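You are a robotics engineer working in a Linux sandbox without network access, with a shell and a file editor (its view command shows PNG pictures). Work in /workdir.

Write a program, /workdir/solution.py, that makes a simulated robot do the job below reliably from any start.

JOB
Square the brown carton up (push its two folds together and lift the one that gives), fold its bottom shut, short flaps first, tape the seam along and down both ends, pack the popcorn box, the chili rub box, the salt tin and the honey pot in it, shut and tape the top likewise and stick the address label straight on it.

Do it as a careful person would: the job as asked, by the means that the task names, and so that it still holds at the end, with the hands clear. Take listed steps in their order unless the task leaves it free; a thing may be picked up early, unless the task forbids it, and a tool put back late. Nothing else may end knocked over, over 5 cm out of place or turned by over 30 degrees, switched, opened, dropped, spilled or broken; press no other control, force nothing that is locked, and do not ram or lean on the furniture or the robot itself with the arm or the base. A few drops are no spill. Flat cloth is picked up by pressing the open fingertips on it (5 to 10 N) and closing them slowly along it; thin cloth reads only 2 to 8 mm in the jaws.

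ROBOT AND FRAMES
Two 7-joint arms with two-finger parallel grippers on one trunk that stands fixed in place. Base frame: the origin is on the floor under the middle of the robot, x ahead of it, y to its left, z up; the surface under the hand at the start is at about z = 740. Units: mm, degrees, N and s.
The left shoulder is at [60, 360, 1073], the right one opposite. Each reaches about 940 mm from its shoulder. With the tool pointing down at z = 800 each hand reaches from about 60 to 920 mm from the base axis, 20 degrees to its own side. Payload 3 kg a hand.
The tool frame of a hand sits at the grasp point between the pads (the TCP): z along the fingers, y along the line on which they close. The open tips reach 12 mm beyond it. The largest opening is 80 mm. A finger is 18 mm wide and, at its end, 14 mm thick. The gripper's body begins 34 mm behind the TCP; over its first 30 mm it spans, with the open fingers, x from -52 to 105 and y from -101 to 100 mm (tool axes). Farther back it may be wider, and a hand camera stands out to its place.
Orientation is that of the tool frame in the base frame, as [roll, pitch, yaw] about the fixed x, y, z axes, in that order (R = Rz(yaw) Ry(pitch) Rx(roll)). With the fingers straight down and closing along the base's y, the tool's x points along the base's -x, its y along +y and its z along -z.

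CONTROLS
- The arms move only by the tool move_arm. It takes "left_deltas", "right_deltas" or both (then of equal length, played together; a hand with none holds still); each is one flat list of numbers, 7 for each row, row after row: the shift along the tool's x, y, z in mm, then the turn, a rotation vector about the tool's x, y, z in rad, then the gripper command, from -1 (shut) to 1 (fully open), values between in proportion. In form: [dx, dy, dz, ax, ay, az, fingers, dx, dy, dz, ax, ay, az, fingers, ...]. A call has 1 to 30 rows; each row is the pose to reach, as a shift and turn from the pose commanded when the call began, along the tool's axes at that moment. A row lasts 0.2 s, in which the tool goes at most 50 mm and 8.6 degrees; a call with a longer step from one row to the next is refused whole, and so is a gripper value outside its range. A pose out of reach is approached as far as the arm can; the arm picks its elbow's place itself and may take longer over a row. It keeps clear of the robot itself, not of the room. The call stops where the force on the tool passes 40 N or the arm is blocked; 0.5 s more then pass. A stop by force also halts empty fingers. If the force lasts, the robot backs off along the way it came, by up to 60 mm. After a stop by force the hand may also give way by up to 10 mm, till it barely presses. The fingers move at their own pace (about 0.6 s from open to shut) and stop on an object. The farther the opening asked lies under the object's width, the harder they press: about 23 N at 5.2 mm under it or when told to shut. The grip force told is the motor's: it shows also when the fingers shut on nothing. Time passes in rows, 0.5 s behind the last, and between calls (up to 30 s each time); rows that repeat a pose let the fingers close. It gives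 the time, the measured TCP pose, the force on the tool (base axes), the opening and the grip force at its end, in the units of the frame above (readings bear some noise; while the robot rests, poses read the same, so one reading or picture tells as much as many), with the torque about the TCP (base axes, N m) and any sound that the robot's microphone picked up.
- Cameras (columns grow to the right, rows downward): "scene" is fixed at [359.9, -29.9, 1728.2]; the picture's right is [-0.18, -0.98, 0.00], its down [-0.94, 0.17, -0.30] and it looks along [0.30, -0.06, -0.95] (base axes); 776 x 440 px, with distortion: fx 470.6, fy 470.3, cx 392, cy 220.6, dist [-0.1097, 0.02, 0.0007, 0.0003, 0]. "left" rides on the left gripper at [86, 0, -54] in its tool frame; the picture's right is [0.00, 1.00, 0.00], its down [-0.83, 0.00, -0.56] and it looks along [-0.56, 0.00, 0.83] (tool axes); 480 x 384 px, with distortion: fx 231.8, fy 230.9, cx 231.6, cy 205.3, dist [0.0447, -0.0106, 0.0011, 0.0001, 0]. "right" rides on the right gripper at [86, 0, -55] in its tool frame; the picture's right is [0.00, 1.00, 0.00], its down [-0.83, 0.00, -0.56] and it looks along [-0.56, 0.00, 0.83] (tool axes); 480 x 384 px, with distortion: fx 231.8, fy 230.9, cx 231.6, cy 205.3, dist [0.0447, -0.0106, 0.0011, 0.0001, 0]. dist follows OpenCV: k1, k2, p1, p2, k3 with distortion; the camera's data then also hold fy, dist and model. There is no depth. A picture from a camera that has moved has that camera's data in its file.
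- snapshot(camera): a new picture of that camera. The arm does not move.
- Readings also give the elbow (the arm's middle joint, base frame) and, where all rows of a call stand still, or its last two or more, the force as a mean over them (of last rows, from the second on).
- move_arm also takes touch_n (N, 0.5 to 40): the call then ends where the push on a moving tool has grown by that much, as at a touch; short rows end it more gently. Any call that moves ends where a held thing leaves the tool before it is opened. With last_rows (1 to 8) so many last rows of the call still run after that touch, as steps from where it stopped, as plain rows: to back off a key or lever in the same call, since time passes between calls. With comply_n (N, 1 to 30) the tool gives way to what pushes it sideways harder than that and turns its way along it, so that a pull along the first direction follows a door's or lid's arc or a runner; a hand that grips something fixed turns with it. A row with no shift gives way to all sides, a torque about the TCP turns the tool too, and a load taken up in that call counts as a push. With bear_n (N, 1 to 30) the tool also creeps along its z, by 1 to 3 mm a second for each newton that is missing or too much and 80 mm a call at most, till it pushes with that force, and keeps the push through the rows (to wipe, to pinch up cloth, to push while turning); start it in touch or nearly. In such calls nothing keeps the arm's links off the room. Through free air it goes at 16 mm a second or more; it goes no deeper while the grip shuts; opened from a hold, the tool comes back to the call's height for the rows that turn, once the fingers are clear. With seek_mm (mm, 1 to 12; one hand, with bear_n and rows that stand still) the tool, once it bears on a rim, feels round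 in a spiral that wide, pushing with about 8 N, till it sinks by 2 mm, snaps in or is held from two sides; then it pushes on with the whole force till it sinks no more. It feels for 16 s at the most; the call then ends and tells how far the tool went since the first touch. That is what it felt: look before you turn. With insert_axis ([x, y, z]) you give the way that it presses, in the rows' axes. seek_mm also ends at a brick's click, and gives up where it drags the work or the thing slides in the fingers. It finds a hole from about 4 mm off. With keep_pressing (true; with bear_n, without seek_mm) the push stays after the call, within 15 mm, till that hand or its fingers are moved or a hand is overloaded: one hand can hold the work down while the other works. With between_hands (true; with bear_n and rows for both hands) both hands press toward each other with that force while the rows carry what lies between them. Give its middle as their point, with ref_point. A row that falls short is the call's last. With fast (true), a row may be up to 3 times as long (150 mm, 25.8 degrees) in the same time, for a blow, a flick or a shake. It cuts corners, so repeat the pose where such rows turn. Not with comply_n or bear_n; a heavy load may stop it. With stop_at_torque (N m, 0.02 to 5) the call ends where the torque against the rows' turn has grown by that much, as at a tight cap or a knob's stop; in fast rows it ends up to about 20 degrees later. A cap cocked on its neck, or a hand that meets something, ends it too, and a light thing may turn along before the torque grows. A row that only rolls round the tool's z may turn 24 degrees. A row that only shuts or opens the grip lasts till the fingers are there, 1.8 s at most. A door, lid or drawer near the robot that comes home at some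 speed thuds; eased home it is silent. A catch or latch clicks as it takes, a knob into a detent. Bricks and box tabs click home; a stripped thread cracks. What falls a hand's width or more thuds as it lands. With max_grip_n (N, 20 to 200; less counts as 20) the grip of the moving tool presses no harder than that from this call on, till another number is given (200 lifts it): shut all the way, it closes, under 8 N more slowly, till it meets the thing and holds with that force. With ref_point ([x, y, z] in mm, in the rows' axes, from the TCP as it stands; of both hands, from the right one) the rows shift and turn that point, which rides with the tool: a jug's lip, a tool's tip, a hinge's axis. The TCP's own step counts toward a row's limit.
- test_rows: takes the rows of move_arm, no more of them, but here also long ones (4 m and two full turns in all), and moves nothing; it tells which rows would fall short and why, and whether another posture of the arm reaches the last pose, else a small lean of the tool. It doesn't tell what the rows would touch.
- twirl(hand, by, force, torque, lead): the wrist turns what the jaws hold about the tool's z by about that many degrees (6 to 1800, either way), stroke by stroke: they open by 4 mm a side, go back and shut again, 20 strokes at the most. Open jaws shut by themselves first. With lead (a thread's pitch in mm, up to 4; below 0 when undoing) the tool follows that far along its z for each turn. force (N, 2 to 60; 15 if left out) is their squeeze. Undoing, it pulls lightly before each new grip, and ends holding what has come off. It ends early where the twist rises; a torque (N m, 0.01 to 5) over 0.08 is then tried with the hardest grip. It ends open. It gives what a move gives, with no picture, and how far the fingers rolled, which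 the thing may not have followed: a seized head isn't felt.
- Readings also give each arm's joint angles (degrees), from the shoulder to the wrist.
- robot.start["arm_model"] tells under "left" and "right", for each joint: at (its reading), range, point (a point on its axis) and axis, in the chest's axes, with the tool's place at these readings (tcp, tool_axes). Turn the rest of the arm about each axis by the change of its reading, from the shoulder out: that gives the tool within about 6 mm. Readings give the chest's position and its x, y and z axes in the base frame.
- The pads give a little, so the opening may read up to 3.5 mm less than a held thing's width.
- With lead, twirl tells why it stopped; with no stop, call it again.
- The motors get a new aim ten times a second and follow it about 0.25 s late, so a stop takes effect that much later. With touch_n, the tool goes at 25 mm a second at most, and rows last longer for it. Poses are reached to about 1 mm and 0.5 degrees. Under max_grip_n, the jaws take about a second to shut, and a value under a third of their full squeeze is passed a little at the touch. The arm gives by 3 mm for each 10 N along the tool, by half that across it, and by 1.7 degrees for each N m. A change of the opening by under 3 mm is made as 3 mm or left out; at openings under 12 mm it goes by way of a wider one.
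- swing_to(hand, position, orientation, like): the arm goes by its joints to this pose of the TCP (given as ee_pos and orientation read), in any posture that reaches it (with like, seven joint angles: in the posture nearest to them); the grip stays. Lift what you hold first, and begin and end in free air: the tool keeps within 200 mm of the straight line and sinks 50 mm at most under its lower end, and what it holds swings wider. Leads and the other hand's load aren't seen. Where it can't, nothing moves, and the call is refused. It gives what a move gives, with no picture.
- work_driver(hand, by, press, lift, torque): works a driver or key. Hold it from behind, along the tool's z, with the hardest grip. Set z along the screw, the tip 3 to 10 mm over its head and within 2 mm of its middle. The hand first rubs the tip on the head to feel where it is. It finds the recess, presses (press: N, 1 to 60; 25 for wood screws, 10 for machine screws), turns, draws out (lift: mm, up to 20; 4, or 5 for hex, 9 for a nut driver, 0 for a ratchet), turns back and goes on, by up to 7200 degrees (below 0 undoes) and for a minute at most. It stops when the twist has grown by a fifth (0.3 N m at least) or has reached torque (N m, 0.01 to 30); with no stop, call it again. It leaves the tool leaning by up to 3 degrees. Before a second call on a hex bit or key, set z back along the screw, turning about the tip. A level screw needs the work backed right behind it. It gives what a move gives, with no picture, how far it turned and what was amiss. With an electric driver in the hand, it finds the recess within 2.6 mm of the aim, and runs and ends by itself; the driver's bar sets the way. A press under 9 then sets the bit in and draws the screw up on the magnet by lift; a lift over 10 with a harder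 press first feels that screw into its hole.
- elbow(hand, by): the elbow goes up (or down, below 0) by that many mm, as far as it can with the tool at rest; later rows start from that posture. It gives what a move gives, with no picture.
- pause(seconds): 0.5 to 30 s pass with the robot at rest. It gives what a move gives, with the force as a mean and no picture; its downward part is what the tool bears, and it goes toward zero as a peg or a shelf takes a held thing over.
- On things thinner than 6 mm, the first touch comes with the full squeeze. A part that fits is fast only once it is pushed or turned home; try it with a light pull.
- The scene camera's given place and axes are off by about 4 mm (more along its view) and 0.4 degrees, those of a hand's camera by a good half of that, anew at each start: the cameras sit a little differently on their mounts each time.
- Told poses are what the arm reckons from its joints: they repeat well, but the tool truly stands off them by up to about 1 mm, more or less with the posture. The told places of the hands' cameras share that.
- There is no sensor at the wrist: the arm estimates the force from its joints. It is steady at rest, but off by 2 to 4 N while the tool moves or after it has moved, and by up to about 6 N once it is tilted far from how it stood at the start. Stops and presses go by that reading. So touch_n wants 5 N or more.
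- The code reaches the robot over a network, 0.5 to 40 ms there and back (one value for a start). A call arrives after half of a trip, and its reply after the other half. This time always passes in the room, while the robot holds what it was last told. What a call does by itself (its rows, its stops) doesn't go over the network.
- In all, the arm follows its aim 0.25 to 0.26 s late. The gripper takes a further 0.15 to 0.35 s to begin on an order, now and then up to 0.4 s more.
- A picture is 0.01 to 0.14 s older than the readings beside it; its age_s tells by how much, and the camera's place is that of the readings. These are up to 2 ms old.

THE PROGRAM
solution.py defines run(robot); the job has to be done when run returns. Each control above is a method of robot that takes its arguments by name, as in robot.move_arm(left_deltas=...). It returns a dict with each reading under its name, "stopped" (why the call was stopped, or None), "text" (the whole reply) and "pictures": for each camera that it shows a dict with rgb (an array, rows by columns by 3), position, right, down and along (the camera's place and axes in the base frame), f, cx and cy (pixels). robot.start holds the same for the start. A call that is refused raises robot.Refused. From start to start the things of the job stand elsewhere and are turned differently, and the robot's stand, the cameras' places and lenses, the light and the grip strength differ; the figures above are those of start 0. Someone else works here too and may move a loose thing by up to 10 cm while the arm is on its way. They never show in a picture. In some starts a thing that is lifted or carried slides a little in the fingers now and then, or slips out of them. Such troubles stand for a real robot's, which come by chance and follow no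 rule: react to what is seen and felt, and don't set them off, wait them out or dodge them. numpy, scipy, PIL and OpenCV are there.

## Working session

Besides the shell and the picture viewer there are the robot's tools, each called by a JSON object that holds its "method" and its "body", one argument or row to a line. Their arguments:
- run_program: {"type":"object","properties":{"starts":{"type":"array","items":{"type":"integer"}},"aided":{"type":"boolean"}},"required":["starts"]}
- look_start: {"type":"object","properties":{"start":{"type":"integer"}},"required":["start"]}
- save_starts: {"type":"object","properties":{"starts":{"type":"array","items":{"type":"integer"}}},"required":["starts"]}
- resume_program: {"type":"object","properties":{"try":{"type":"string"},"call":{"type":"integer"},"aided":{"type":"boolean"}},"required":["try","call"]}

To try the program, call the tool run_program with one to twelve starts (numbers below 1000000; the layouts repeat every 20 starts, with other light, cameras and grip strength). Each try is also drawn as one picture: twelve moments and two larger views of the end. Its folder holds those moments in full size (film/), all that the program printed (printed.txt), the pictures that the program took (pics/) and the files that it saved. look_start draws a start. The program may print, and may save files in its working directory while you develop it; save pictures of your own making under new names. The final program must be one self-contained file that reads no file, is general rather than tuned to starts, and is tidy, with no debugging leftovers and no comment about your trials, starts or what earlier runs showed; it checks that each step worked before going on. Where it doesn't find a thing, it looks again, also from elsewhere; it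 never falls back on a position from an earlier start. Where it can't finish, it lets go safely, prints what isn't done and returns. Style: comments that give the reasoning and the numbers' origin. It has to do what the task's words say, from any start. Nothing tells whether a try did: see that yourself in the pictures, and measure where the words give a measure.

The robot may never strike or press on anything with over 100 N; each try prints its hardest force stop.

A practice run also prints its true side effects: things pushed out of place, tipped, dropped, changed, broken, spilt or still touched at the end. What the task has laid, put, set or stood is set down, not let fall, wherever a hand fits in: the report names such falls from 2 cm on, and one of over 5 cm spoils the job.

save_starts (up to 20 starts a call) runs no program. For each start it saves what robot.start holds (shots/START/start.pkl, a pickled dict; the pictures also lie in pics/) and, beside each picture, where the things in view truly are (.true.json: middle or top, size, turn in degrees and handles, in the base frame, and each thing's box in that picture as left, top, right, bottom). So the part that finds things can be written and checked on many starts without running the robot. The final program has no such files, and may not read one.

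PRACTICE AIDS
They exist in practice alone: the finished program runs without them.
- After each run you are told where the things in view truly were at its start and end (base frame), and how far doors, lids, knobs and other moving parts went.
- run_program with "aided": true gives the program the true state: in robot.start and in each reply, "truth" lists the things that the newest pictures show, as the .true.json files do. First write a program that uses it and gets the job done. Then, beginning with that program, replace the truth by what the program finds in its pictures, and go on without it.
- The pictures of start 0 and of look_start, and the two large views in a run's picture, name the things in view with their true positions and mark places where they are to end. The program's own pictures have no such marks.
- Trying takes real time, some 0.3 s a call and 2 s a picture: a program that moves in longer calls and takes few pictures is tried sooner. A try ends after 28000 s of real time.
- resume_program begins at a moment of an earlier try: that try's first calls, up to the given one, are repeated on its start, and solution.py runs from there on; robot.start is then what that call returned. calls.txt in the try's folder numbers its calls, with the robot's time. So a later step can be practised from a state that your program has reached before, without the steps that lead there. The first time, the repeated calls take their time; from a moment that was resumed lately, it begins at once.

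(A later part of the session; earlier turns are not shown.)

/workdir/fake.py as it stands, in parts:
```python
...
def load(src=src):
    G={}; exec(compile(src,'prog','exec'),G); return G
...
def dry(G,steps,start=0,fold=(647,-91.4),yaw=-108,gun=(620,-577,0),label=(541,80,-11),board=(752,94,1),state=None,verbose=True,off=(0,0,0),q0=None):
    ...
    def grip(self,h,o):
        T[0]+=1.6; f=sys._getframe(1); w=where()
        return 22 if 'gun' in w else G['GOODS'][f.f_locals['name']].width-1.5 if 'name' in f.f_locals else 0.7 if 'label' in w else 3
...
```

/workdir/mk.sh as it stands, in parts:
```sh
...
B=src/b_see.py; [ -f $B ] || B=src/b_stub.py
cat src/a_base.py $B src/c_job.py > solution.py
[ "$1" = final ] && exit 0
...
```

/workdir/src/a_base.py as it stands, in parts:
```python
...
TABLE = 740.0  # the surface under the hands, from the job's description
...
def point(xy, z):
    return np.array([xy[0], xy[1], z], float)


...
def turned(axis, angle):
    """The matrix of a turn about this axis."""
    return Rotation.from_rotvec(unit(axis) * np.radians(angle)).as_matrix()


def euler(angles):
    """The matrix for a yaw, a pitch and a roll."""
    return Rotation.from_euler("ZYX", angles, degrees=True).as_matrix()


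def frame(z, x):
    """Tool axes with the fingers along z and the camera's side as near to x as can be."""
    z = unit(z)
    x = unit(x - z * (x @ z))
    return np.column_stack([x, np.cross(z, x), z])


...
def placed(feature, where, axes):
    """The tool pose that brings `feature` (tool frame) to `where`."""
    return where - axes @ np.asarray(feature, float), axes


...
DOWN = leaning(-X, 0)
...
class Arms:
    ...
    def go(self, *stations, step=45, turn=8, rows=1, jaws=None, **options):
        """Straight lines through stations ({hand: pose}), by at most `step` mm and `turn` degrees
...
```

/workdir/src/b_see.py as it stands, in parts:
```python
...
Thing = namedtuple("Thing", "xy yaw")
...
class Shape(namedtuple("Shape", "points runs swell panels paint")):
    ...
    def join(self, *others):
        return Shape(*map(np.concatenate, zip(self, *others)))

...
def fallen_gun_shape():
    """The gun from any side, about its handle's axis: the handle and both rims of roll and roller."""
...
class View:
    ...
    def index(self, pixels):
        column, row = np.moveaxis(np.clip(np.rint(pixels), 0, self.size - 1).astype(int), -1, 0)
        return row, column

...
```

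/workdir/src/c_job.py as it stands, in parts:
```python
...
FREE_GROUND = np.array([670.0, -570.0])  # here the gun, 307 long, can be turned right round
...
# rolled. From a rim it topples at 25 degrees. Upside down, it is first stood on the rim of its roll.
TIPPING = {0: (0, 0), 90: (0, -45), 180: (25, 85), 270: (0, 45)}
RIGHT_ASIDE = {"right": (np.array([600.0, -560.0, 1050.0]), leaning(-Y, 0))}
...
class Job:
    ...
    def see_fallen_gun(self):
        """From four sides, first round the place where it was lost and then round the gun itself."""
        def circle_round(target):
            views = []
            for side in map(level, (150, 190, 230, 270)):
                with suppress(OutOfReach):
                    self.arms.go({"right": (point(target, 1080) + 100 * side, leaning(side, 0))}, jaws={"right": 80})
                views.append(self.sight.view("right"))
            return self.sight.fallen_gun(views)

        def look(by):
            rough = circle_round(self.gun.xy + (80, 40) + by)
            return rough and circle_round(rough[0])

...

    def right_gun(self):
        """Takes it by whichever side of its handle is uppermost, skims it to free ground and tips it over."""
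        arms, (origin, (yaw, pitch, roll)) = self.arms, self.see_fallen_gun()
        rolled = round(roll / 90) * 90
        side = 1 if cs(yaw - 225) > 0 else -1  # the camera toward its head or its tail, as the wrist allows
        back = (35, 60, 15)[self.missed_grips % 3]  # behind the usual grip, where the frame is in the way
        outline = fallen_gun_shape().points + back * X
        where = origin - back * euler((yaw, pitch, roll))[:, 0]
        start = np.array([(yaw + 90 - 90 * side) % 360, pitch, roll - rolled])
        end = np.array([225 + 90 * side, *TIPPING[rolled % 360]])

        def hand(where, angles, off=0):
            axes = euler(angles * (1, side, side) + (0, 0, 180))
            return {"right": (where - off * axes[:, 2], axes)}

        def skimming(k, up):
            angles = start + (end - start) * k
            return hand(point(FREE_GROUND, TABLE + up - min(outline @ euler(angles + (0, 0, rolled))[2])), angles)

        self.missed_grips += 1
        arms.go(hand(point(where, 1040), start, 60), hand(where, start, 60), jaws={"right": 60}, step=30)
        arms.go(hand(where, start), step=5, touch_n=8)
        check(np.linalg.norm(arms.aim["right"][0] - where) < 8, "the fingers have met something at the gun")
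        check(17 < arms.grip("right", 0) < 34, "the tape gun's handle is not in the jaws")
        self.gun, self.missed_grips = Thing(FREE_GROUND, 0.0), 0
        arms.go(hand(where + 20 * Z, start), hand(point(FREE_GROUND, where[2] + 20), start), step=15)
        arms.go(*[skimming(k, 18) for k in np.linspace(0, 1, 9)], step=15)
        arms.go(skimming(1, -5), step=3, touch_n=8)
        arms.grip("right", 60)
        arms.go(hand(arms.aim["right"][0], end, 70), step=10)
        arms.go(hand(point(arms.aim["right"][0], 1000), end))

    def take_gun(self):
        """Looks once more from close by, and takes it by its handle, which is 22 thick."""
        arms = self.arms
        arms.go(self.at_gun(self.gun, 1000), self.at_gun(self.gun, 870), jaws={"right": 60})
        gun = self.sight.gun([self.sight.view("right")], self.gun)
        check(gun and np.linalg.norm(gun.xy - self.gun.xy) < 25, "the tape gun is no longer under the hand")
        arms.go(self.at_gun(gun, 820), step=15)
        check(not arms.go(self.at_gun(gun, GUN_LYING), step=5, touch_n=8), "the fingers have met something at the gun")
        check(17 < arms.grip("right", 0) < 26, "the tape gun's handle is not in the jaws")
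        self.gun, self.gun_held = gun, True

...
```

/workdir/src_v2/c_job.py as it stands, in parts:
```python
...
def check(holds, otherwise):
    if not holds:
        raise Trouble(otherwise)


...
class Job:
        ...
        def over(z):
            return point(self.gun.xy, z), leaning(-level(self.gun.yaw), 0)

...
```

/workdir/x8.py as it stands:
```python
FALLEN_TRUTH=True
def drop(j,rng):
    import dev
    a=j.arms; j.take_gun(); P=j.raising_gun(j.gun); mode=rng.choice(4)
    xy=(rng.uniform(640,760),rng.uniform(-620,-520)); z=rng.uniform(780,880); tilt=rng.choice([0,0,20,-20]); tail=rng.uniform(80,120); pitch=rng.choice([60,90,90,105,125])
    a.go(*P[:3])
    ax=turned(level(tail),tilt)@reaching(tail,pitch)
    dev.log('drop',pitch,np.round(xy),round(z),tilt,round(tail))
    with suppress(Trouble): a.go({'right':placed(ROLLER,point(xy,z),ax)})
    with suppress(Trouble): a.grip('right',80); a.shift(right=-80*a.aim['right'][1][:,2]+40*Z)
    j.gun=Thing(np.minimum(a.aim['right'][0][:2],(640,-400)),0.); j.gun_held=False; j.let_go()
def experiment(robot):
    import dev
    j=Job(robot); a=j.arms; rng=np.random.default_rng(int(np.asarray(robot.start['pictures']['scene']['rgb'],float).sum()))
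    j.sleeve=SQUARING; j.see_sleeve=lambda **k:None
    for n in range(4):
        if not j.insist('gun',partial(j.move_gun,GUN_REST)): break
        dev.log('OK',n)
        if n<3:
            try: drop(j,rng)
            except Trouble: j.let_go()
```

View /tmp/m.png

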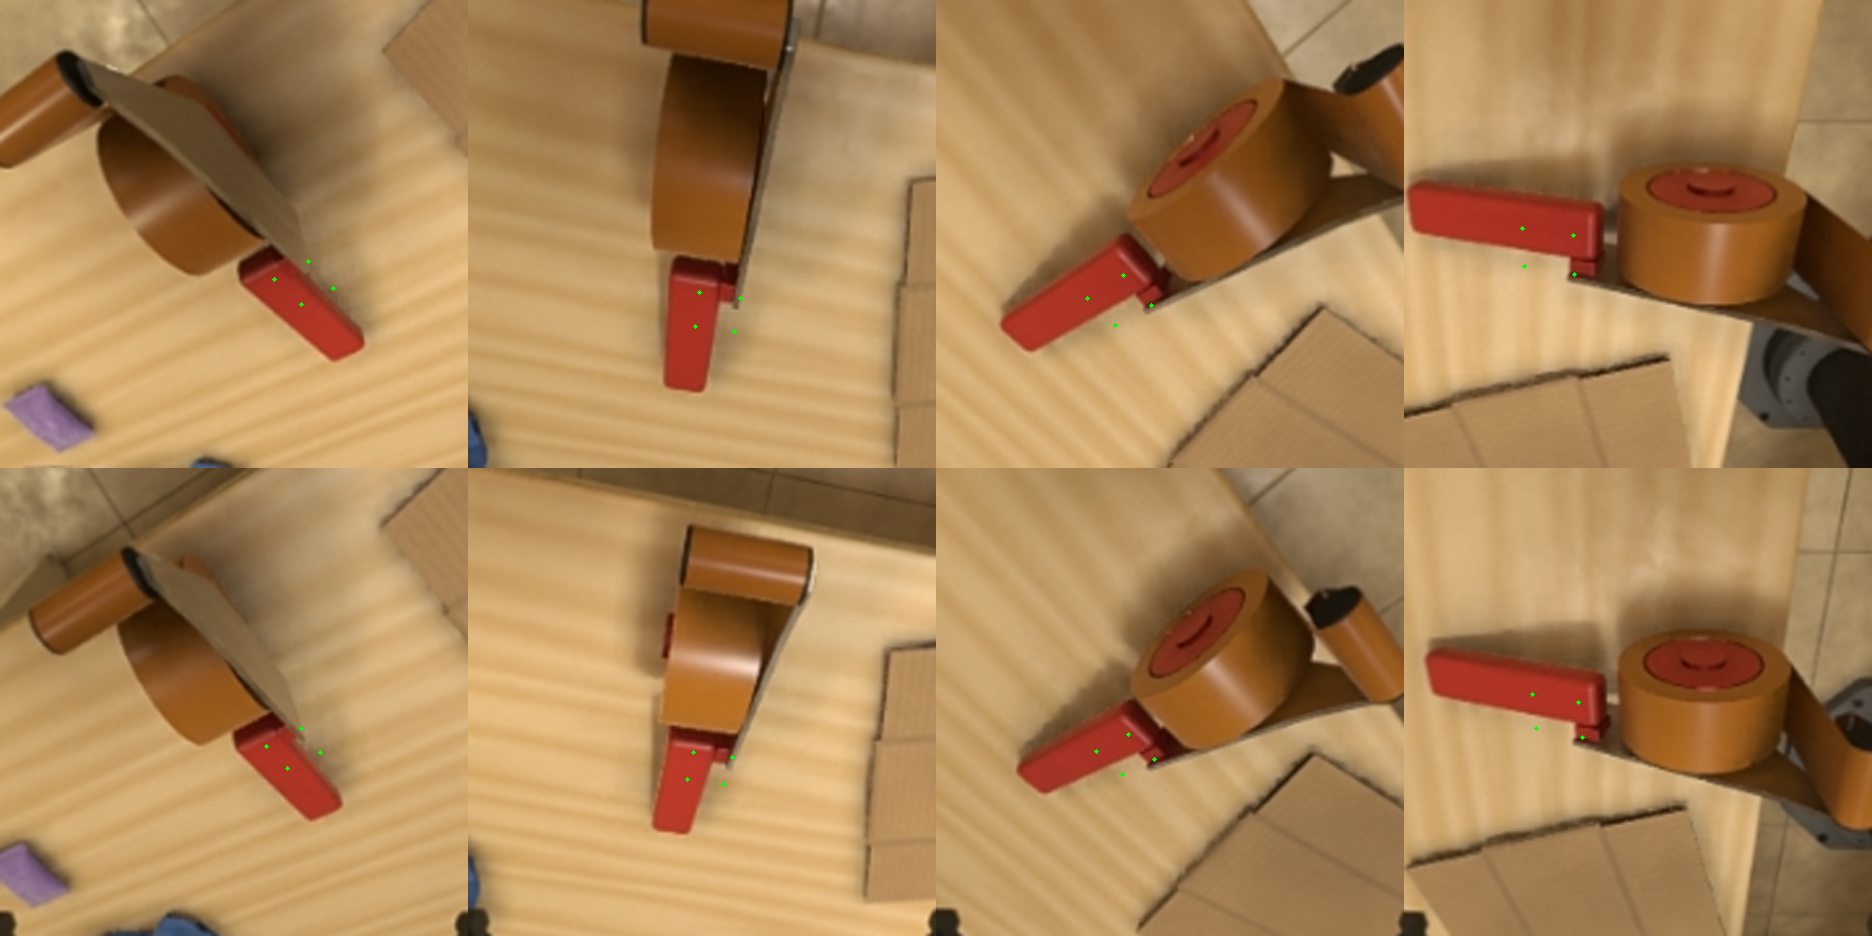

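```bash
cd /workdir; export OMP_NUM_THREADS=1; python - <<'E'
p='src/c_job.py'; s=open(p).read()
old=s[s.index("    def right_gun(self):"):s.index("    def take_gun(self):")]
new='''    def right_gun(self):
        """Takes it by whichever side of its handle is uppermost, skims it to free ground and tips it over."""
        arms, (origin, (yaw, pitch, roll)) = self.arms, self.see_fallen_gun()
        yaw, rolled = (yaw + 45) % 360 - 45, round(roll / 90) * 90
        side = 1 if yaw > 135 else -1  # the camera toward the gun's head or its tail, as the wrist allows
        # The hand stands as nearly upright as its camera and the roll allow, behind the gun's frame.
        hold = turned(Y, np.clip(-pitch, -20, 10)) @ np.diag((side, -side, -1))
        back = (28, 55, 85)[self.missed_grips % 3]
        where, outline = origin - back * euler((yaw, pitch, roll))[:, 0], fallen_gun_shape().points + back * X
        start, end = np.array([(yaw, pitch, roll - rolled), (ENDYAW + 180 * side - 180, *TIPPING[rolled % 360])])

        def hand(where, angles, off=0):
            return {"right": placed((0, 0, off), where, euler(angles) @ hold)}

        def skimming(k, up):
            angles = start + (end - start) * k
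            return hand(point(FREE_GROUND, TABLE + up - min(outline @ euler(angles + (0, 0, rolled))[2])), angles)

        self.missed_grips += 1
        arms.go(hand(where + (-40, -60, 130), start, 50), hand(where, start, 50), jaws={"right": 60}, step=30)
        arms.go(hand(where, start), step=5, touch_n=8)
        check(np.linalg.norm(arms.aim["right"][0] - where) < 8, "the fingers have met something at the gun")
        check(17 < arms.grip("right", 0) < 36, "the tape gun's handle is not in the jaws")
        self.gun, self.missed_grips = Thing(FREE_GROUND, 0.0), 0
        arms.go(hand(where + 20 * Z, start), hand(point(FREE_GROUND, where[2] + 20), start), step=15)
        arms.go(*[skimming(k, 18) for k in np.linspace(0, 1, 9)], step=15)
        arms.go(skimming(1, -5), step=3, touch_n=8)
        arms.grip("right", 60)
        arms.go(hand(arms.aim["right"][0], end, 70), step=10)
        arms.go(hand(point(arms.aim["right"][0], 1000), end), hand(point(FREE_GROUND, 1000), (135 + 45 * side, 0, 0)))

'''
s=s.replace(old,new).replace("TIPPING = {0: (0, 0), 90: (0, -45)","ENDYAW = 315\nTIPPING = {0: (0, 0), 90: (15, -45)")
s=s.replace("hand(point(FREE_GROUND, 1000), (135 + 45 * side, 0, 0))","{\"right\": (point(FREE_GROUND, 1000), DOWN)}")
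s=s.replace("return rough and circle_round(rough[0])","return rough and circle_round(np.minimum(rough[0][:2], (760, -300)))")
open(p,'w').write(s)
E
cat > t_right.py <<'E'
from fake import *
cases=[((780,-290,794),(-156,-20,-90)),((885,-265,842),(-143,45,-90)),((600,-540,790),(173,-20,-90)),((680,-600,830),(170,50,-90)),((680,-600,769),(179,0,0)),((680,-600,769),(179,0,180)),((640,-700,769),(20,0,180)),((640,-700,790),(20,-20,-90)),((700,-450,790),(90,-20,-90)),((700,-650,790),(120,-10,90)),((700,-650,790),(-60,-10,90)),((600,-450,790),(-90,-20,-90)),((780,-330,769),(-130,0,0))]
for ey in [int(a) for a in sys.argv[1:]]:
  print(ey)
  for o,ang in cases:
    G=load(); G['ENDYAW']=ey
    def state(j,G):
        G['Sight'].fallen_gun=lambda s,v:(np.array(o,float),np.array(ang,float)); j.gun=G['Thing'](np.minimum(o[:2],(640,-400)),0.)
        j.steps=lambda:[('r',j.right_gun)]
    out,Q=dry(G,[0],state=state,verbose=0,q0={h:G['REST'][h][1] for h in('left','right')})
    print(' ',o,ang,' | '.join(f'{k[:3]} c{v[0]:.0f} m{v[2]:.0f}{v[3]} o{v[4]:.0f}{v[5]}' for k,v in out[0][1].items() if k!='see_fallen_gun'),Q['right'].round())
E
python t_right.py 315 295 275
```

```text
315
  (780, -290, 794) (-156, -20, -90) cir c181 m53r4 o220r14leaf | rig c238 m25r2 o6r1leaf [-50.  24.  35. 101. -16.  60.  -9.]
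  (885, -265, 842) (-143, 45, -90) cir c181 m53r4 o220r14leaf | rig c259 m21r6 o-12r14leaf [-43.  23.  27. 101. -12.  59. -12.]
  (600, -540, 790) (173, -20, -90) cir c348 m42r4 o249r14gun | rig c338 m23r2 o26r12table [-51.  25.  36. 101. -16.  60.  -9.]
  (680, -600, 830) (170, 50, -90) cir c372 m44r4 o248r14gun | rig c363 m18r6 o24r12table [-49.  24.  34. 101. -16.  59.  -9.]
  (680, -600, 769) (179, 0, 0) cir c372 m44r4 o248r14gun | rig c352 m49r2 o48r0table [-25.  21.   6. 102.  -3.  58. -17.]
  (680, -600, 769) (179, 0, 180) cir c372 m44r4 o248r14gun | rig c333 m-369r6 o-19r12table [   6.   65.  -75.   33. -133.  -33.  119.]
  (640, -700, 769) (20, 0, 180) cir c390 m13r4 o247r14gun | rig c359 m48r4 o23r0table [-21.  20.   2. 102.  -1.  58. -18.]
  (640, -700, 790) (20, -20, -90) cir c390 m13r4 o247r14gun | rig c368 m48r4 o26r0table [-15.  21.  -5. 102.   2.  58. -20.]
  (700, -450, 790) (90, -20, -90) cir c283 m57r4 o237r14leaf | rig c364 m54r2 o26r0table [ -9.  21. -11. 101.   4.  58. -22.]
  (700, -650, 790) (120, -10, 90) cir c386 m32r4 o248r14gun | rig c218 m-40r4 o49r12table [  4.  22. -26. 101.  11.  59. -26.]
  (700, -650, 790) (-60, -10, 90) cir c386 m32r4 o248r14gun | rig c355 m-366r4 o-23r0table [-29.  99.  -7.   6.  30. 152.  -4.]
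  (600, -450, 790) (-90, -20, -90) cir c269 m39r4 o251r14gun | rig c313 m32r7 o26r12table [-44.  23.  28. 101. -12.  59. -11.]
  (780, -330, 769) (-130, 0, 0) cir c210 m52r4 o220r14leaf | rig c268 m41r2 o-4r0leaf [-27.  21.   8. 101.  -3.  58. -17.]
295
  (780, -290, 794) (-156, -20, -90) cir c181 m53r4 o220r14leaf | rig c238 m25r4 o6r1leaf [-52.  25.  38. 101. -18.  60.  -8.]
  (885, -265, 842) (-143, 45, -90) cir c181 m53r4 o220r14leaf | rig c259 m-6r6 o-12r14leaf [-38.  22.  21. 101.  -9.  59. -13.]
  (600, -540, 790) (173, -20, -90) cir c348 m42r4 o249r14gun | rig c335 m25r2 o26r12table [-54.  26.  41. 101. -19.  60.  -7.]
  (680, -600, 830) (170, 50, -90) cir c372 m44r4 o248r14gun | rig c347 m-9r6 o21r12table [-42.  23.  26. 101. -12.  59. -12.]
  (680, -600, 769) (179, 0, 0) cir c372 m44r4 o248r14gun | rig c352 m49r2 o48r0table [-21.  20.   2. 102.  -1.  58. -18.]
  (680, -600, 769) (179, 0, 180) cir c372 m44r4 o248r14gun | rig c322 m-86r6 o12r47table [-76.  46.  73.  99. -47.  72.   8.]
  (640, -700, 769) (20, 0, 180) cir c390 m13r4 o247r14gun | rig c359 m45r4 o23r0table [-26.  21.   8. 101.  -3.  58. -17.]
  (640, -700, 790) (20, -20, -90) cir c390 m13r4 o247r14gun | rig c367 m48r4 o26r0table [-17.  20.  -2. 102.   1.  58. -20.]
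  (700, -450, 790) (90, -20, -90) cir c283 m57r4 o237r14leaf | rig c364 m56r4 o26r0table [-12.  21.  -8. 101.   3.  58. -21.]
  (700, -650, 790) (120, -10, 90) cir c386 m32r4 o248r14gun | rig c231 m-384r4 o6r12table [-24.  99.  -8.   6.   4. 157. -12.]
  (700, -650, 790) (-60, -10, 90) cir c386 m32r4 o248r14gun | rig c358 m-64r4 o54r0table [ -5.  21. -15. 101.   6.  58. -23.]
  (600, -450, 790) (-90, -20, -90) cir c269 m39r4 o251r14gun | rig c313 m37r2 o26r12table [-43.  23.  27. 101. -12.  59. -11.]
  (780, -330, 769) (-130, 0, 0) cir c210 m52r4 o220r14leaf | rig c268 m41r2 o-4r0leaf [-23.  21.   5. 102.  -2.  58. -18.]
275
  (780, -290, 794) (-156, -20, -90) cir c181 m53r4 o220r14leaf | rig c238 m21r6 o6r1leaf [-59.  28.  47. 101. -23.  61.  -5.]
  (885, -265, 842) (-143, 45, -90) cir c181 m53r4 o220r14leaf | rig c218 m-33r6 o-12r14leaf [ 36.  42. -69.  99.  42.  69. -44.]
  (600, -540, 790) (173, -20, -90) cir c348 m42r4 o249r14gun | rig c332 m18r6 o26r12table [-63.  30.  52. 100. -27.  62.  -3.]
  (680, -600, 830) (170, 50, -90) cir c372 m44r4 o248r14gun | rig c224 m-34r6 o15r12table [ 36.  41. -68.  99.  41.  69. -44.]
  (680, -600, 769) (179, 0, 0) cir c372 m44r4 o248r14gun | rig c352 m49r2 o48r0table [-18.  20.  -1. 102.   0.  58. -19.]
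  (680, -600, 769) (179, 0, 180) cir c372 m44r4 o248r14gun | rig c290 m-251r6 o-37r12table [ -2.  21. -19. 101.   8.  58. -24.]
  (640, -700, 769) (20, 0, 180) cir c390 m13r4 o247r14gun | rig c359 m26r5 o23r0table [-31.  21.  13. 101.  -5.  58. -16.]
  (640, -700, 790) (20, -20, -90) cir c390 m13r4 o247r14gun | rig c365 m47r4 o26r0table [-21.  20.   2. 102.  -1.  58. -18.]
  (700, -450, 790) (90, -20, -90) cir c283 m57r4 o237r14leaf | rig c364 m47r4 o26r0table [-16.  20.  -3. 102.   1.  58. -20.]
  (700, -650, 790) (120, -10, 90) cir c386 m32r4 o248r14gun | rig c239 m-77r4 o56r12table [-28.  21.  10. 101.  -4.  58. -16.]
  (700, -650, 790) (-60, -10, 90) cir c386 m32r4 o248r14gun | rig c374 m-77r4 o56r0table [-15.  20.  -5. 102.   2.  58. -20.]
  (600, -450, 790) (-90, -20, -90) cir c269 m39r4 o251r14gun | rig c313 m24r6 o26r12table [-43.  23.  27. 101. -12.  59. -12.]
  (780, -330, 769) (-130, 0, 0) cir c210 m52r4 o220r14leaf | rig c268 m41r2 o-4r0leaf [-21.  20.   2. 102.  -1.  58. -19.]
```

```bash
cd /workdir; export OMP_NUM_THREADS=1; python - <<'E'
p='src/c_job.py'; s=open(p).read()
s=s.replace("90: (15, -45)","90: (15, 45)")
s=s.replace("""        start, end = np.array([(yaw, pitch, roll - rolled), (ENDYAW + 180 * side - 180, *TIPPING[rolled % 360])])
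""","""        # With the camera toward the head the wrist cannot roll far, so upside down it is only turned round first.
        tipping = (0, 0) if side > 0 and abs(rolled) == 180 else TIPPING[rolled % 360]
        start, end = np.array([(yaw, pitch, roll - rolled), (145 + 180 * side, *tipping)])
""").replace("ENDYAW = 315\n","")
open(p,'w').write(s)
E
python t_right.py 325;  ./mk.sh dev x8.py
```

```text
325
  (780, -290, 794) (-156, -20, -90) cir c181 m53r4 o220r14leaf | rig c238 m24r2 o6r1leaf [-49.  24.  34. 101. -15.  59.  -9.]
  (885, -265, 842) (-143, 45, -90) cir c181 m53r4 o220r14leaf | rig c259 m29r6 o-12r14leaf [-43.  23.  27. 101. -12.  59. -12.]
  (600, -540, 790) (173, -20, -90) cir c348 m42r4 o249r14gun | rig c338 m23r2 o26r12table [-50.  24.  35. 101. -16.  60.  -9.]
  (680, -600, 830) (170, 50, -90) cir c372 m44r4 o248r14gun | rig c364 m24r6 o24r12table [-46.  23.  31. 101. -14.  59. -10.]
  (680, -600, 769) (179, 0, 0) cir c372 m44r4 o248r14gun | rig c352 m49r2 o48r0table [-27.  21.   9. 101.  -4.  58. -17.]
  (680, -600, 769) (179, 0, 180) cir c372 m44r4 o248r14gun | rig c352 m49r2 o50r0table [-27.  21.   8. 101.  -3.  58. -17.]
  (640, -700, 769) (20, 0, 180) cir c390 m13r4 o247r14gun | rig c359 m48r4 o23r0table [-19.  20.  -0. 102.   0.  58. -19.]
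  (640, -700, 790) (20, -20, -90) cir c390 m13r4 o247r14gun | rig c368 m48r4 o26r0table [-13.  21.  -6. 102.   3.  58. -21.]
  (700, -450, 790) (90, -20, -90) cir c283 m57r4 o237r14leaf | rig c363 m53r2 o26r0table [ -8.  21. -12. 101.   5.  58. -22.]
  (700, -650, 790) (120, -10, 90) cir c386 m32r4 o248r14gun | rig c360 m40r4 o50r0table [ -7.  21. -14. 101.   6.  58. -23.]
  (700, -650, 790) (-60, -10, 90) cir c386 m32r4 o248r14gun | rig c401 m28r7 o50r12table [-35.  21.  18. 101.  -8.  58. -14.]
  (600, -450, 790) (-90, -20, -90) cir c269 m39r4 o251r14gun | rig c313 m26r7 o26r12table [-44.  23.  28. 101. -12.  59. -11.]
  (780, -330, 769) (-130, 0, 0) cir c210 m52r4 o220r14leaf | rig c268 m41r2 o-4r0leaf [-28.  21.  11. 101.  -4.  58. -16.]
```

{"method": "run_program", "body": {
  "starts": [41,48,64,65,71,73,76,77,78,82],
  "aided": true
}}

```text
start 41: the program ran to its end; ended at 287 s after 209 calls; force stops 0; side effects: none; picture: runs/082_start41/film.png
truly, at the start (base frame, mm): brown carton middle [680.0, -177.0, 742.0], turned -110.0 degrees; popcorn box middle [706.0, 23.0, 771.0], turned -94.0 degrees; brown carton inside top [636.0, -161.0, 818.0], turned -110.0 degrees; chili rub box middle [714.0, 129.0, 768.0], turned -94.0 degrees; salt tin middle [802.0, 19.0, 772.0], turned -94.0 degrees; honey pot middle [809.0, 119.0, 775.0], turned -94.0 degrees; address label middle [532.0, 60.0, 815.0], turned -76.0 degrees; brown carton back bottom flap middle [543.0, -287.0, 751.0], turned to 0.0 degrees (shut 90.0, open 0.0); brown carton back wall middle [628.0, -318.0, 751.0], turned to 178.0 degrees (shut 90.0, open 0.0); label feeder middle [557.0, 66.0, 777.0], turned -76.0 degrees; brown carton right bottom flap middle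 [534.0, -321.0, 744.0], turned to -0.0 degrees (shut 90.0, open 0.0); brown carton right wall middle [616.0, -351.0, 744.0], turned to 2.0 degrees (shut 90.0, open 0.0); brown carton back top flap middle [714.0, -349.0, 751.0], turned to 0.0 degrees (shut 90.0, open 0.0); brown carton front bottom flap middle [594.0, -146.0, 742.0], turned to 0.0 degrees (shut 90.0, open 0.0); brown carton right top flap middle [699.0, -381.0, 744.0], turned to -0.0 degrees (shut 90.0, open 0.0); brown carton left bottom flap middle [610.0, -114.0, 748.0], turned to 0.0 degrees (shut 90.0, open 0.0)
truly, at the end (base frame, mm): brown carton middle [665.0, -173.0, 748.0], turned -144.0 degrees; popcorn box middle [708.0, 24.0, 771.0], turned -93.0 degrees; brown carton inside top [636.0, -137.0, 825.0], turned -144.0 degrees; chili rub box middle [714.0, 129.0, 768.0], turned -94.0 degrees; salt tin middle [802.0, 19.0, 772.0], turned -94.0 degrees; honey pot middle [809.0, 119.0, 775.0], turned -94.0 degrees; address label middle [532.0, 60.0, 815.0], turned -76.0 degrees; label feeder middle [557.0, 66.0, 777.0], turned -76.0 degrees; brown carton right top flap middle [568.0, -352.0, 742.0], turned to 0.4 degrees (shut 90.0, open 0.0); brown carton back top flap middle [598.0, -335.0, 750.0], turned to -0.1 degrees (shut 90.0, open 0.0); brown carton left bottom flap middle [642.0, -82.0, 757.0], turned to -0.4 degrees (shut 90.0, open 0.0); brown carton front bottom flap middle [612.0, -99.0, 750.0], turned to 0.8 degrees (shut 90.0, open 0.0); red tape gun middle [835.0, -397.0, 767.0], turned -93.0 degrees; gift board middle [758.0, 73.0, 746.0], turned -94.0 degrees; brown carton right wall middle [516.0, -282.0, 744.0], turned to 2.0 degrees (shut 90.0, open 0.0); brown carton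 back bottom flap middle [490.0, -187.0, 753.0], turned to 0.2 degrees (shut 90.0, open 0.0)
truly, parts that move: brown carton back bottom flap turns from 90 (shut) to 0 (open) degrees: 0 at the start, 0 to 0.2 on the way, 0.2 at the end; brown carton back wall turns from 90 (shut) to 0 (open) degrees: 178 at the start, 178 to 178 on the way, 178 at the end; brown carton right bottom flap turns from 90 (shut) to 0 (open) degrees: -0 at the start, -0 to -0 on the way, 0 at the end; brown carton right wall turns from 90 (shut) to 0 (open) degrees: 2 at the start, 2 to 2 on the way, 2 at the end; brown carton back top flap turns from 90 (shut) to 0 (open) degrees: 0 at the start, -0.1 to 0 on the way, -0.1 at the end; brown carton front bottom flap turns from 90 (shut) to 0 (open) degrees: 0 at the start, 0 to 0.8 on the way, 0.8 at the end; brown carton right top flap turns from 90 (shut) to 0 (open) degrees: -0 at the start, -0 to 0.4 on the way, 0.4 at the end; brown carton left bottom flap turns from 90 (shut) to 0 (open) degrees: 0 at the start, -0.4 to 0 on the way, -0.4 at the end
Trouble as I gun: the fingers have met something at the gun
Trouble as I gun: the fingers have met something at the gun
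Trouble as I gun: the fingers have met something at the gun
Trouble as I gun: the fingers have met something at the gun
Trouble as I gun: the fingers have met something at the gun

start 48: the program ran to its end; ended at 321 s after 202 calls; force stops 0; side effects: none; picture: runs/082_start48/film.png
truly, at the start (base frame, mm): brown carton middle [569.0, -193.0, 742.0], turned -75.0 degrees; popcorn box middle [695.0, 52.0, 771.0], turned -89.0 degrees; brown carton inside top [524.0, -205.0, 818.0], turned -75.0 degrees; chili rub box middle [694.0, 158.0, 768.0], turned -89.0 degrees; salt tin middle [791.0, 56.0, 772.0], turned -89.0 degrees; honey pot middle [790.0, 156.0, 775.0], turned -89.0 degrees; address label middle [526.0, 79.0, 815.0], turned -107.0 degrees; brown carton back bottom flap middle [521.0, -362.0, 751.0], turned to 0.0 degrees (shut 90.0, open 0.0); brown carton back wall middle [609.0, -337.0, 751.0], turned to 178.0 degrees (shut 90.0, open 0.0); brown carton right bottom flap middle [534.0, -394.0, 744.0], turned to -0.0 degrees (shut 90.0, open 0.0); brown carton right wall middle [619.0, -371.0, 744.0], turned to 2.0 degrees (shut 90.0, open 0.0); label feeder middle [551.0, 71.0, 777.0], turned -107.0 degrees; brown carton back top flap middle [697.0, -313.0, 751.0], turned to 0.0 degrees (shut 90.0, open 0.0); brown carton right top flap middle [703.0, -348.0, 744.0], turned to -0.0 degrees (shut 90.0, open 0.0); brown carton front bottom flap middle [481.0, -217.0, 742.0], turned to 0.0 degrees (shut 90.0, open 0.0); gift board middle [743.0, 105.0, 746.0], turned -89.0 degrees
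truly, at the end (base frame, mm): brown carton middle [568.0, -193.0, 742.0], turned -74.0 degrees; popcorn box middle [695.0, 52.0, 771.0], turned -89.0 degrees; brown carton inside top [523.0, -206.0, 818.0], turned -74.0 degrees; chili rub box middle [694.0, 158.0, 768.0], turned -89.0 degrees; salt tin middle [791.0, 56.0, 772.0], turned -89.0 degrees; honey pot middle [790.0, 156.0, 775.0], turned -89.0 degrees; address label middle [526.0, 79.0, 815.0], turned -107.0 degrees; red tape gun middle [628.0, -694.0, 769.0], turned 0.0 degrees; sachet middle [638.0, -870.0, 751.0], turned -90.0 degrees; label feeder middle [551.0, 71.0, 777.0], turned -107.0 degrees; blue t-shirt middle [838.0, -866.0, 768.0], its own corners (two of the hem, then the upper outer ends) [[775.0, -848.0, 742.0], [804.0, -935.0, 742.0], [834.0, -962.0, 741.0], [794.0, -783.0, 741.0]], the middle of its top edge [938.0, -887.0, 742.0], 20% lying open; brown carton left wall middle [559.0, -159.0, 748.0], turned to 2.0 degrees (shut 90.0, open 0.0); brown carton right bottom flap middle [534.0, -395.0, 744.0], turned to -0.0 degrees (shut 90.0, open 0.0); brown carton left top flap middle [643.0, -135.0, 748.0], turned to 0.1 degrees (shut 90.0, open 0.0); gift board middle [743.0, 105.0, 746.0], turned -89.0 degrees; brown carton right wall middle [618.0, -371.0, 744.0], turned to 2.0 degrees (shut 90.0, open 0.0)
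truly, parts that move: brown carton back bottom flap turns from 90 (shut) to 0 (open) degrees: 0 at the start, 0 to 0.4 on the way, 0.4 at the end; brown carton back wall turns from 90 (shut) to 0 (open) degrees: 178 at the start, 178 to 178 on the way, 178 at the end; brown carton right bottom flap turns from 90 (shut) to 0 (open) degrees: -0 at the start, -0 to -0 on the way, -0 at the end; brown carton right wall turns from 90 (shut) to 0 (open) degrees: 2 at the start, 2 to 2 on the way, 2 at the end; brown carton back top flap turns from 90 (shut) to 0 (open) degrees: 0 at the start, 0 to 0.4 on the way, 0.4 at the end; brown carton right top flap turns from 90 (shut) to 0 (open) degrees: -0 at the start, -0 to -0 on the way, 0 at the end; brown carton front bottom flap turns from 90 (shut) to 0 (open) degrees: 0 at the start, 0 to 0.2 on the way, 0.2 at the end; brown carton left wall turns from 90 (shut) to 0 (open) degrees: 2 at the start, 2 to 2 on the way, 2 at the end

start 64: the program ran to its end; ended at 155 s after 100 calls; force stops 0; side effects: none; picture: runs/082_start64/film.png
truly, at the start (base frame, mm): brown carton middle [614.0, -172.0, 742.0], turned -104.0 degrees; popcorn box middle [706.0, 43.0, 771.0], turned -97.0 degrees; brown carton inside top [568.0, -160.0, 818.0], turned -104.0 degrees; chili rub box middle [718.0, 148.0, 768.0], turned -97.0 degrees; salt tin middle [801.0, 34.0, 772.0], turned -97.0 degrees; honey pot middle [813.0, 134.0, 775.0], turned -97.0 degrees; address label middle [523.0, 71.0, 815.0], turned -88.0 degrees; label feeder middle [548.0, 71.0, 777.0], turned -88.0 degrees; brown carton back bottom flap middle [488.0, -294.0, 751.0], turned to 0.0 degrees (shut 90.0, open 0.0); brown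 carton front bottom flap middle [525.0, -149.0, 742.0], turned to 0.0 degrees (shut 90.0, open 0.0); brown carton left bottom flap middle [538.0, -116.0, 748.0], turned to 0.0 degrees (shut 90.0, open 0.0); gift board middle [760.0, 90.0, 746.0], turned -97.0 degrees; brown carton back wall middle [576.0, -317.0, 751.0], turned to 178.0 degrees (shut 90.0, open 0.0); brown carton left wall middle [622.0, -138.0, 748.0], turned to 2.0 degrees (shut 90.0, open 0.0); brown carton right wall middle [568.0, -351.0, 744.0], turned to 2.0 degrees (shut 90.0, open 0.0); brown carton back top flap middle [665.0, -340.0, 751.0], turned to 0.0 degrees (shut 90.0, open 0.0)
truly, at the end (base frame, mm): brown carton middle [614.0, -172.0, 742.0], turned -104.0 degrees; popcorn box middle [706.0, 43.0, 771.0], turned -97.0 degrees; brown carton inside top [568.0, -160.0, 818.0], turned -104.0 degrees; chili rub box middle [718.0, 148.0, 768.0], turned -97.0 degrees; salt tin middle [801.0, 34.0, 772.0], turned -97.0 degrees; honey pot middle [813.0, 134.0, 775.0], turned -97.0 degrees; address label middle [523.0, 71.0, 815.0], turned -88.0 degrees; red tape gun middle [626.0, -695.0, 769.0], turned 0.0 degrees; sachet middle [638.0, -870.0, 751.0], turned -90.0 degrees; label feeder middle [548.0, 71.0, 777.0], turned -88.0 degrees; blue t-shirt middle [838.0, -866.0, 768.0], its own corners (two of the hem, then the upper outer ends) [[775.0, -848.0, 742.0], [804.0, -935.0, 742.0], [834.0, -962.0, 741.0], [794.0, -784.0, 741.0]], the middle of its top edge [938.0, -887.0, 742.0], 20% lying open; brown carton left bottom flap middle [538.0, -116.0, 748.0], turned to 0.0 degrees (shut 90.0, open 0.0); brown carton left wall middle [622.0, -138.0, 748.0], turned to 2.0 degrees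 (shut 90.0, open 0.0); brown carton front bottom flap middle [525.0, -149.0, 742.0], turned to 0.0 degrees (shut 90.0, open 0.0); gift board middle [760.0, 90.0, 746.0], turned -97.0 degrees; brown carton right top flap middle [652.0, -373.0, 744.0], turned to -0.0 degrees (shut 90.0, open 0.0)
truly, parts that move: brown carton back bottom flap turns from 90 (shut) to 0 (open) degrees: 0 at the start, 0 to 0 on the way, 0 at the end; brown carton front bottom flap turns from 90 (shut) to 0 (open) degrees: 0 at the start, 0 to 0 on the way, 0 at the end; brown carton left bottom flap turns from 90 (shut) to 0 (open) degrees: 0 at the start, 0 to 0 on the way, 0 at the end; brown carton back wall turns from 90 (shut) to 0 (open) degrees: 178 at the start, 178 to 178 on the way, 178 at the end; brown carton left wall turns from 90 (shut) to 0 (open) degrees: 2 at the start, 2 to 2 on the way, 2 at the end; brown carton right wall turns from 90 (shut) to 0 (open) degrees: 2 at the start, 2 to 2 on the way, 2 at the end; brown carton back top flap turns from 90 (shut) to 0 (open) degrees: 0 at the start, 0 to 0 on the way, 0 at the end; brown carton right top flap turns from 90 (shut) to 0 (open) degrees: -0 at the start, -0 to -0 on the way, -0 at the end

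start 65: the program ran to its end; ended at 234 s after 147 calls; force stops 0; side effects: none; picture: runs/082_start65/film.png
truly, at the start (base frame, mm): brown carton middle [680.0, -178.0, 742.0], turned -126.0 degrees; popcorn box middle [701.0, 49.0, 771.0], turned -104.0 degrees; brown carton inside top [642.0, -150.0, 818.0], turned -126.0 degrees; chili rub box middle [727.0, 152.0, 768.0], turned -104.0 degrees; salt tin middle [795.0, 28.0, 772.0], turned -104.0 degrees; honey pot middle [819.0, 125.0, 775.0], turned -104.0 degrees; address label middle [513.0, 31.0, 815.0], turned -76.0 degrees; brown carton back bottom flap middle [518.0, -245.0, 751.0], turned to 0.0 degrees (shut 90.0, open 0.0); brown carton right bottom flap middle [500.0, -275.0, 744.0], turned to -0.0 degrees (shut 90.0, open 0.0); brown carton back wall middle [592.0, -299.0, 751.0], turned to 178.0 degrees (shut 90.0, open 0.0); brown carton right wall middle [571.0, -327.0, 744.0], turned to 2.0 degrees (shut 90.0, open 0.0); label feeder middle [538.0, 38.0, 777.0], turned -76.0 degrees; brown carton back top flap middle [666.0, -352.0, 751.0], turned to 0.0 degrees (shut 90.0, open 0.0); brown carton right top flap middle [642.0, -379.0, 744.0], turned to -0.0 degrees (shut 90.0, open 0.0); brown carton front bottom flap middle [606.0, -124.0, 742.0], turned to 0.0 degrees (shut 90.0, open 0.0); gift board middle [760.0, 88.0, 746.0], turned -104.0 degrees
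truly, at the end (base frame, mm): brown carton middle [695.0, -171.0, 742.0], turned -140.0 degrees; popcorn box middle [701.0, 49.0, 771.0], turned -104.0 degrees; brown carton inside top [665.0, -135.0, 819.0], turned -140.0 degrees; chili rub box middle [727.0, 152.0, 768.0], turned -104.0 degrees; salt tin middle [795.0, 28.0, 772.0], turned -104.0 degrees; honey pot middle [819.0, 125.0, 775.0], turned -104.0 degrees; address label middle [513.0, 31.0, 815.0], turned -76.0 degrees; red tape gun middle [622.0, -696.0, 769.0], turned 0.0 degrees; sachet middle [638.0, -870.0, 751.0], turned -90.0 degrees; label feeder middle [538.0, 38.0, 777.0], turned -76.0 degrees; blue t-shirt middle [838.0, -866.0, 768.0], its own corners (two of the hem, then the upper outer ends) [[775.0, -848.0, 742.0], [804.0, -935.0, 742.0], [834.0, -962.0, 741.0], [794.0, -784.0, 741.0]], the middle of its top edge [938.0, -887.0, 742.0], 20% lying open; brown carton left bottom flap middle [666.0, -81.0, 748.0], turned to 0.1 degrees (shut 90.0, open 0.0); brown carton front bottom flap middle [637.0, -100.0, 742.0], turned to -0.0 degrees (shut 90.0, open 0.0); gift board middle [760.0, 88.0, 746.0], turned -104.0 degrees; brown carton back bottom flap middle [521.0, -196.0, 751.0], turned to 0.1 degrees (shut 90.0, open 0.0); brown carton right top flap middle [608.0, -356.0, 744.0], turned to -0.1 degrees (shut 90.0, open 0.0)
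truly, parts that move: brown carton back bottom flap turns from 90 (shut) to 0 (open) degrees: 0 at the start, 0 to 0.1 on the way, 0.1 at the end; brown carton right bottom flap turns from 90 (shut) to 0 (open) degrees: -0 at the start, -0 to -0 on the way, 0 at the end; brown carton back wall turns from 90 (shut) to 0 (open) degrees: 178 at the start, 178 to 178 on the way, 178 at the end; brown carton right wall turns from 90 (shut) to 0 (open) degrees: 2 at the start, 2 to 2 on the way, 2 at the end; brown carton back top flap turns from 90 (shut) to 0 (open) degrees: 0 at the start, 0 to 0.5 on the way, 0.5 at the end; brown carton right top flap turns from 90 (shut) to 0 (open) degrees: -0 at the start, -0.1 to -0 on the way, -0.1 at the end; brown carton front bottom flap turns from 90 (shut) to 0 (open) degrees: 0 at the start, 0 to 0 on the way, -0 at the end; brown carton left bottom flap turns from 90 (shut) to 0 (open) degrees: 0 at the start, 0 to 0.1 on the way, 0.1 at the end
Trouble as I gun: the tape gun is no longer under the hand

start 71: the program ran to its end; ended at 462 s after 294 calls; force stops 0; side effects: none; picture: runs/082_start71/film.png
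truly, at the start (base frame, mm): brown carton middle [634.0, -166.0, 742.0], turned -80.0 degrees; popcorn box middle [698.0, 50.0, 771.0], turned -99.0 degrees; brown carton inside top [587.0, -174.0, 818.0], turned -80.0 degrees; chili rub box middle [715.0, 155.0, 768.0], turned -99.0 degrees; salt tin middle [793.0, 38.0, 772.0], turned -99.0 degrees; honey pot middle [809.0, 136.0, 775.0], turned -99.0 degrees; address label middle [511.0, 47.0, 815.0], turned -93.0 degrees; brown carton back bottom flap middle [569.0, -329.0, 751.0], turned to 0.0 degrees (shut 90.0, open 0.0); brown carton right bottom flap middle [578.0, -363.0, 744.0], turned to -0.0 degrees (shut 90.0, open 0.0); brown carton back wall middle [659.0, -313.0, 751.0], turned to 178.0 degrees (shut 90.0, open 0.0); brown carton right wall middle [665.0, -348.0, 744.0], turned to 2.0 degrees (shut 90.0, open 0.0); brown carton front bottom flap middle [544.0, -181.0, 742.0], turned to 0.0 degrees (shut 90.0, open 0.0); brown carton back top flap middle [749.0, -298.0, 751.0], turned to 0.0 degrees (shut 90.0, open 0.0); brown carton left bottom flap middle [541.0, -146.0, 748.0], turned to 0.0 degrees (shut 90.0, open 0.0); brown carton left wall middle [628.0, -131.0, 748.0], turned to 2.0 degrees (shut 90.0, open 0.0); label feeder middle [537.0, 45.0, 777.0], turned -93.0 degrees
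truly, at the end (base frame, mm): brown carton middle [633.0, -166.0, 742.0], turned -80.0 degrees; popcorn box middle [698.0, 50.0, 771.0], turned -99.0 degrees; brown carton inside top [587.0, -174.0, 818.0], turned -80.0 degrees; chili rub box middle [715.0, 155.0, 768.0], turned -99.0 degrees; salt tin middle [793.0, 38.0, 772.0], turned -99.0 degrees; honey pot middle [809.0, 136.0, 775.0], turned -99.0 degrees; address label middle [511.0, 47.0, 815.0], turned -93.0 degrees; label feeder middle [537.0, 45.0, 777.0], turned -93.0 degrees; brown carton right bottom flap middle [578.0, -363.0, 744.0], turned to 0.1 degrees (shut 90.0, open 0.0); brown carton right wall middle [665.0, -348.0, 744.0], turned to 2.0 degrees (shut 90.0, open 0.0); brown carton back bottom flap middle [569.0, -329.0, 751.0], turned to 0.0 degrees (shut 90.0, open 0.0); brown carton back wall middle [659.0, -314.0, 751.0], turned to 178.0 degrees (shut 90.0, open 0.0); brown carton left bottom flap middle [541.0, -146.0, 748.0], turned to 0.1 degrees (shut 90.0, open 0.0); brown carton left wall middle [627.0, -131.0, 748.0], turned to 2.0 degrees (shut 90.0, open 0.0); brown carton right top flap middle [751.0, -333.0, 744.0], turned to -0.1 degrees (shut 90.0, open 0.0); gift board middle [754.0, 95.0, 746.0], turned -99.0 degrees
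truly, parts that move: brown carton back bottom flap turns from 90 (shut) to 0 (open) degrees: 0 at the start, 0 to 0 on the way, 0 at the end; brown carton right bottom flap turns from 90 (shut) to 0 (open) degrees: -0 at the start, -0 to 0.1 on the way, 0.1 at the end; brown carton back wall turns from 90 (shut) to 0 (open) degrees: 178 at the start, 178 to 178 on the way, 178 at the end; brown carton right wall turns from 90 (shut) to 0 (open) degrees: 2 at the start, 2 to 2 on the way, 2 at the end; brown carton front bottom flap turns from 90 (shut) to 0 (open) degrees: 0 at the start, 0 to 0.1 on the way, 0.1 at the end; brown carton back top flap turns from 90 (shut) to 0 (open) degrees: 0 at the start, 0 to 0.6 on the way, 0.6 at the end; brown carton left bottom flap turns from 90 (shut) to 0 (open) degrees: 0 at the start, 0 to 0.1 on the way, 0.1 at the end; brown carton left wall turns from 90 (shut) to 0 (open) degrees: 2 at the start, 2 to 2 on the way, 2 at the end
Trouble as I gun: a pose is out of reach
Trouble as I gun: a pose is out of reach
Trouble as I gun: a pose is out of reach
Trouble as I gun: a pose is out of reach
Trouble as I gun: a pose is out of reach

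start 73: the program ran to its end; ended at 279 s after 204 calls; force stops 0; side effects: none; picture: runs/082_start73/film.png
truly, at the start (base frame, mm): brown carton middle [678.0, -187.0, 742.0], turned -100.0 degrees; popcorn box middle [698.0, 26.0, 771.0], turned -93.0 degrees; brown carton inside top [632.0, -179.0, 818.0], turned -100.0 degrees; chili rub box middle [703.0, 132.0, 768.0], turned -93.0 degrees; salt tin middle [794.0, 24.0, 772.0], turned -93.0 degrees; honey pot middle [799.0, 124.0, 775.0], turned -93.0 degrees; address label middle [525.0, 61.0, 815.0], turned -112.0 degrees; brown carton back bottom flap middle [562.0, -318.0, 751.0], turned to 0.0 degrees (shut 90.0, open 0.0); brown carton right bottom flap middle [559.0, -354.0, 744.0], turned to -0.0 degrees (shut 90.0, open 0.0); brown carton back wall middle [652.0, -335.0, 751.0], turned to 178.0 degrees (shut 90.0, open 0.0); brown carton right wall middle [645.0, -369.0, 744.0], turned to 2.0 degrees (shut 90.0, open 0.0); label feeder middle [549.0, 51.0, 777.0], turned -112.0 degrees; brown carton front bottom flap middle [588.0, -171.0, 742.0], turned to 0.0 degrees (shut 90.0, open 0.0); brown carton left bottom flap middle [598.0, -137.0, 748.0], turned to 0.0 degrees (shut 90.0, open 0.0); brown carton back top flap middle [741.0, -351.0, 751.0], turned to 0.0 degrees (shut 90.0, open 0.0); brown carton right top flap middle [731.0, -385.0, 744.0], turned to -0.0 degrees (shut 90.0, open 0.0)
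truly, at the end (base frame, mm): brown carton middle [679.0, -186.0, 742.0], turned -102.0 degrees; popcorn box middle [698.0, 26.0, 771.0], turned -93.0 degrees; brown carton inside top [633.0, -177.0, 819.0], turned -102.0 degrees; chili rub box middle [703.0, 132.0, 768.0], turned -93.0 degrees; salt tin middle [794.0, 24.0, 772.0], turned -93.0 degrees; honey pot middle [799.0, 124.0, 775.0], turned -93.0 degrees; address label middle [525.0, 61.0, 815.0], turned -112.0 degrees; label feeder middle [549.0, 51.0, 777.0], turned -112.0 degrees; brown carton right wall middle [642.0, -368.0, 744.0], turned to 2.0 degrees (shut 90.0, open 0.0); brown carton right bottom flap middle [556.0, -350.0, 744.0], turned to 0.1 degrees (shut 90.0, open 0.0); brown carton right top flap middle [728.0, -385.0, 744.0], turned to -0.2 degrees (shut 90.0, open 0.0); brown carton back wall middle [649.0, -333.0, 751.0], turned to 178.0 degrees (shut 90.0, open 0.0); brown carton back bottom flap middle [560.0, -315.0, 751.0], turned to 0.0 degrees (shut 90.0, open 0.0); brown carton back top flap middle [739.0, -351.0, 751.0], turned to 0.6 degrees (shut 90.0, open 0.0); brown carton left bottom flap middle [600.0, -134.0, 748.0], turned to 0.0 degrees (shut 90.0, open 0.0); gift board middle [749.0, 77.0, 746.0], turned -93.0 degrees
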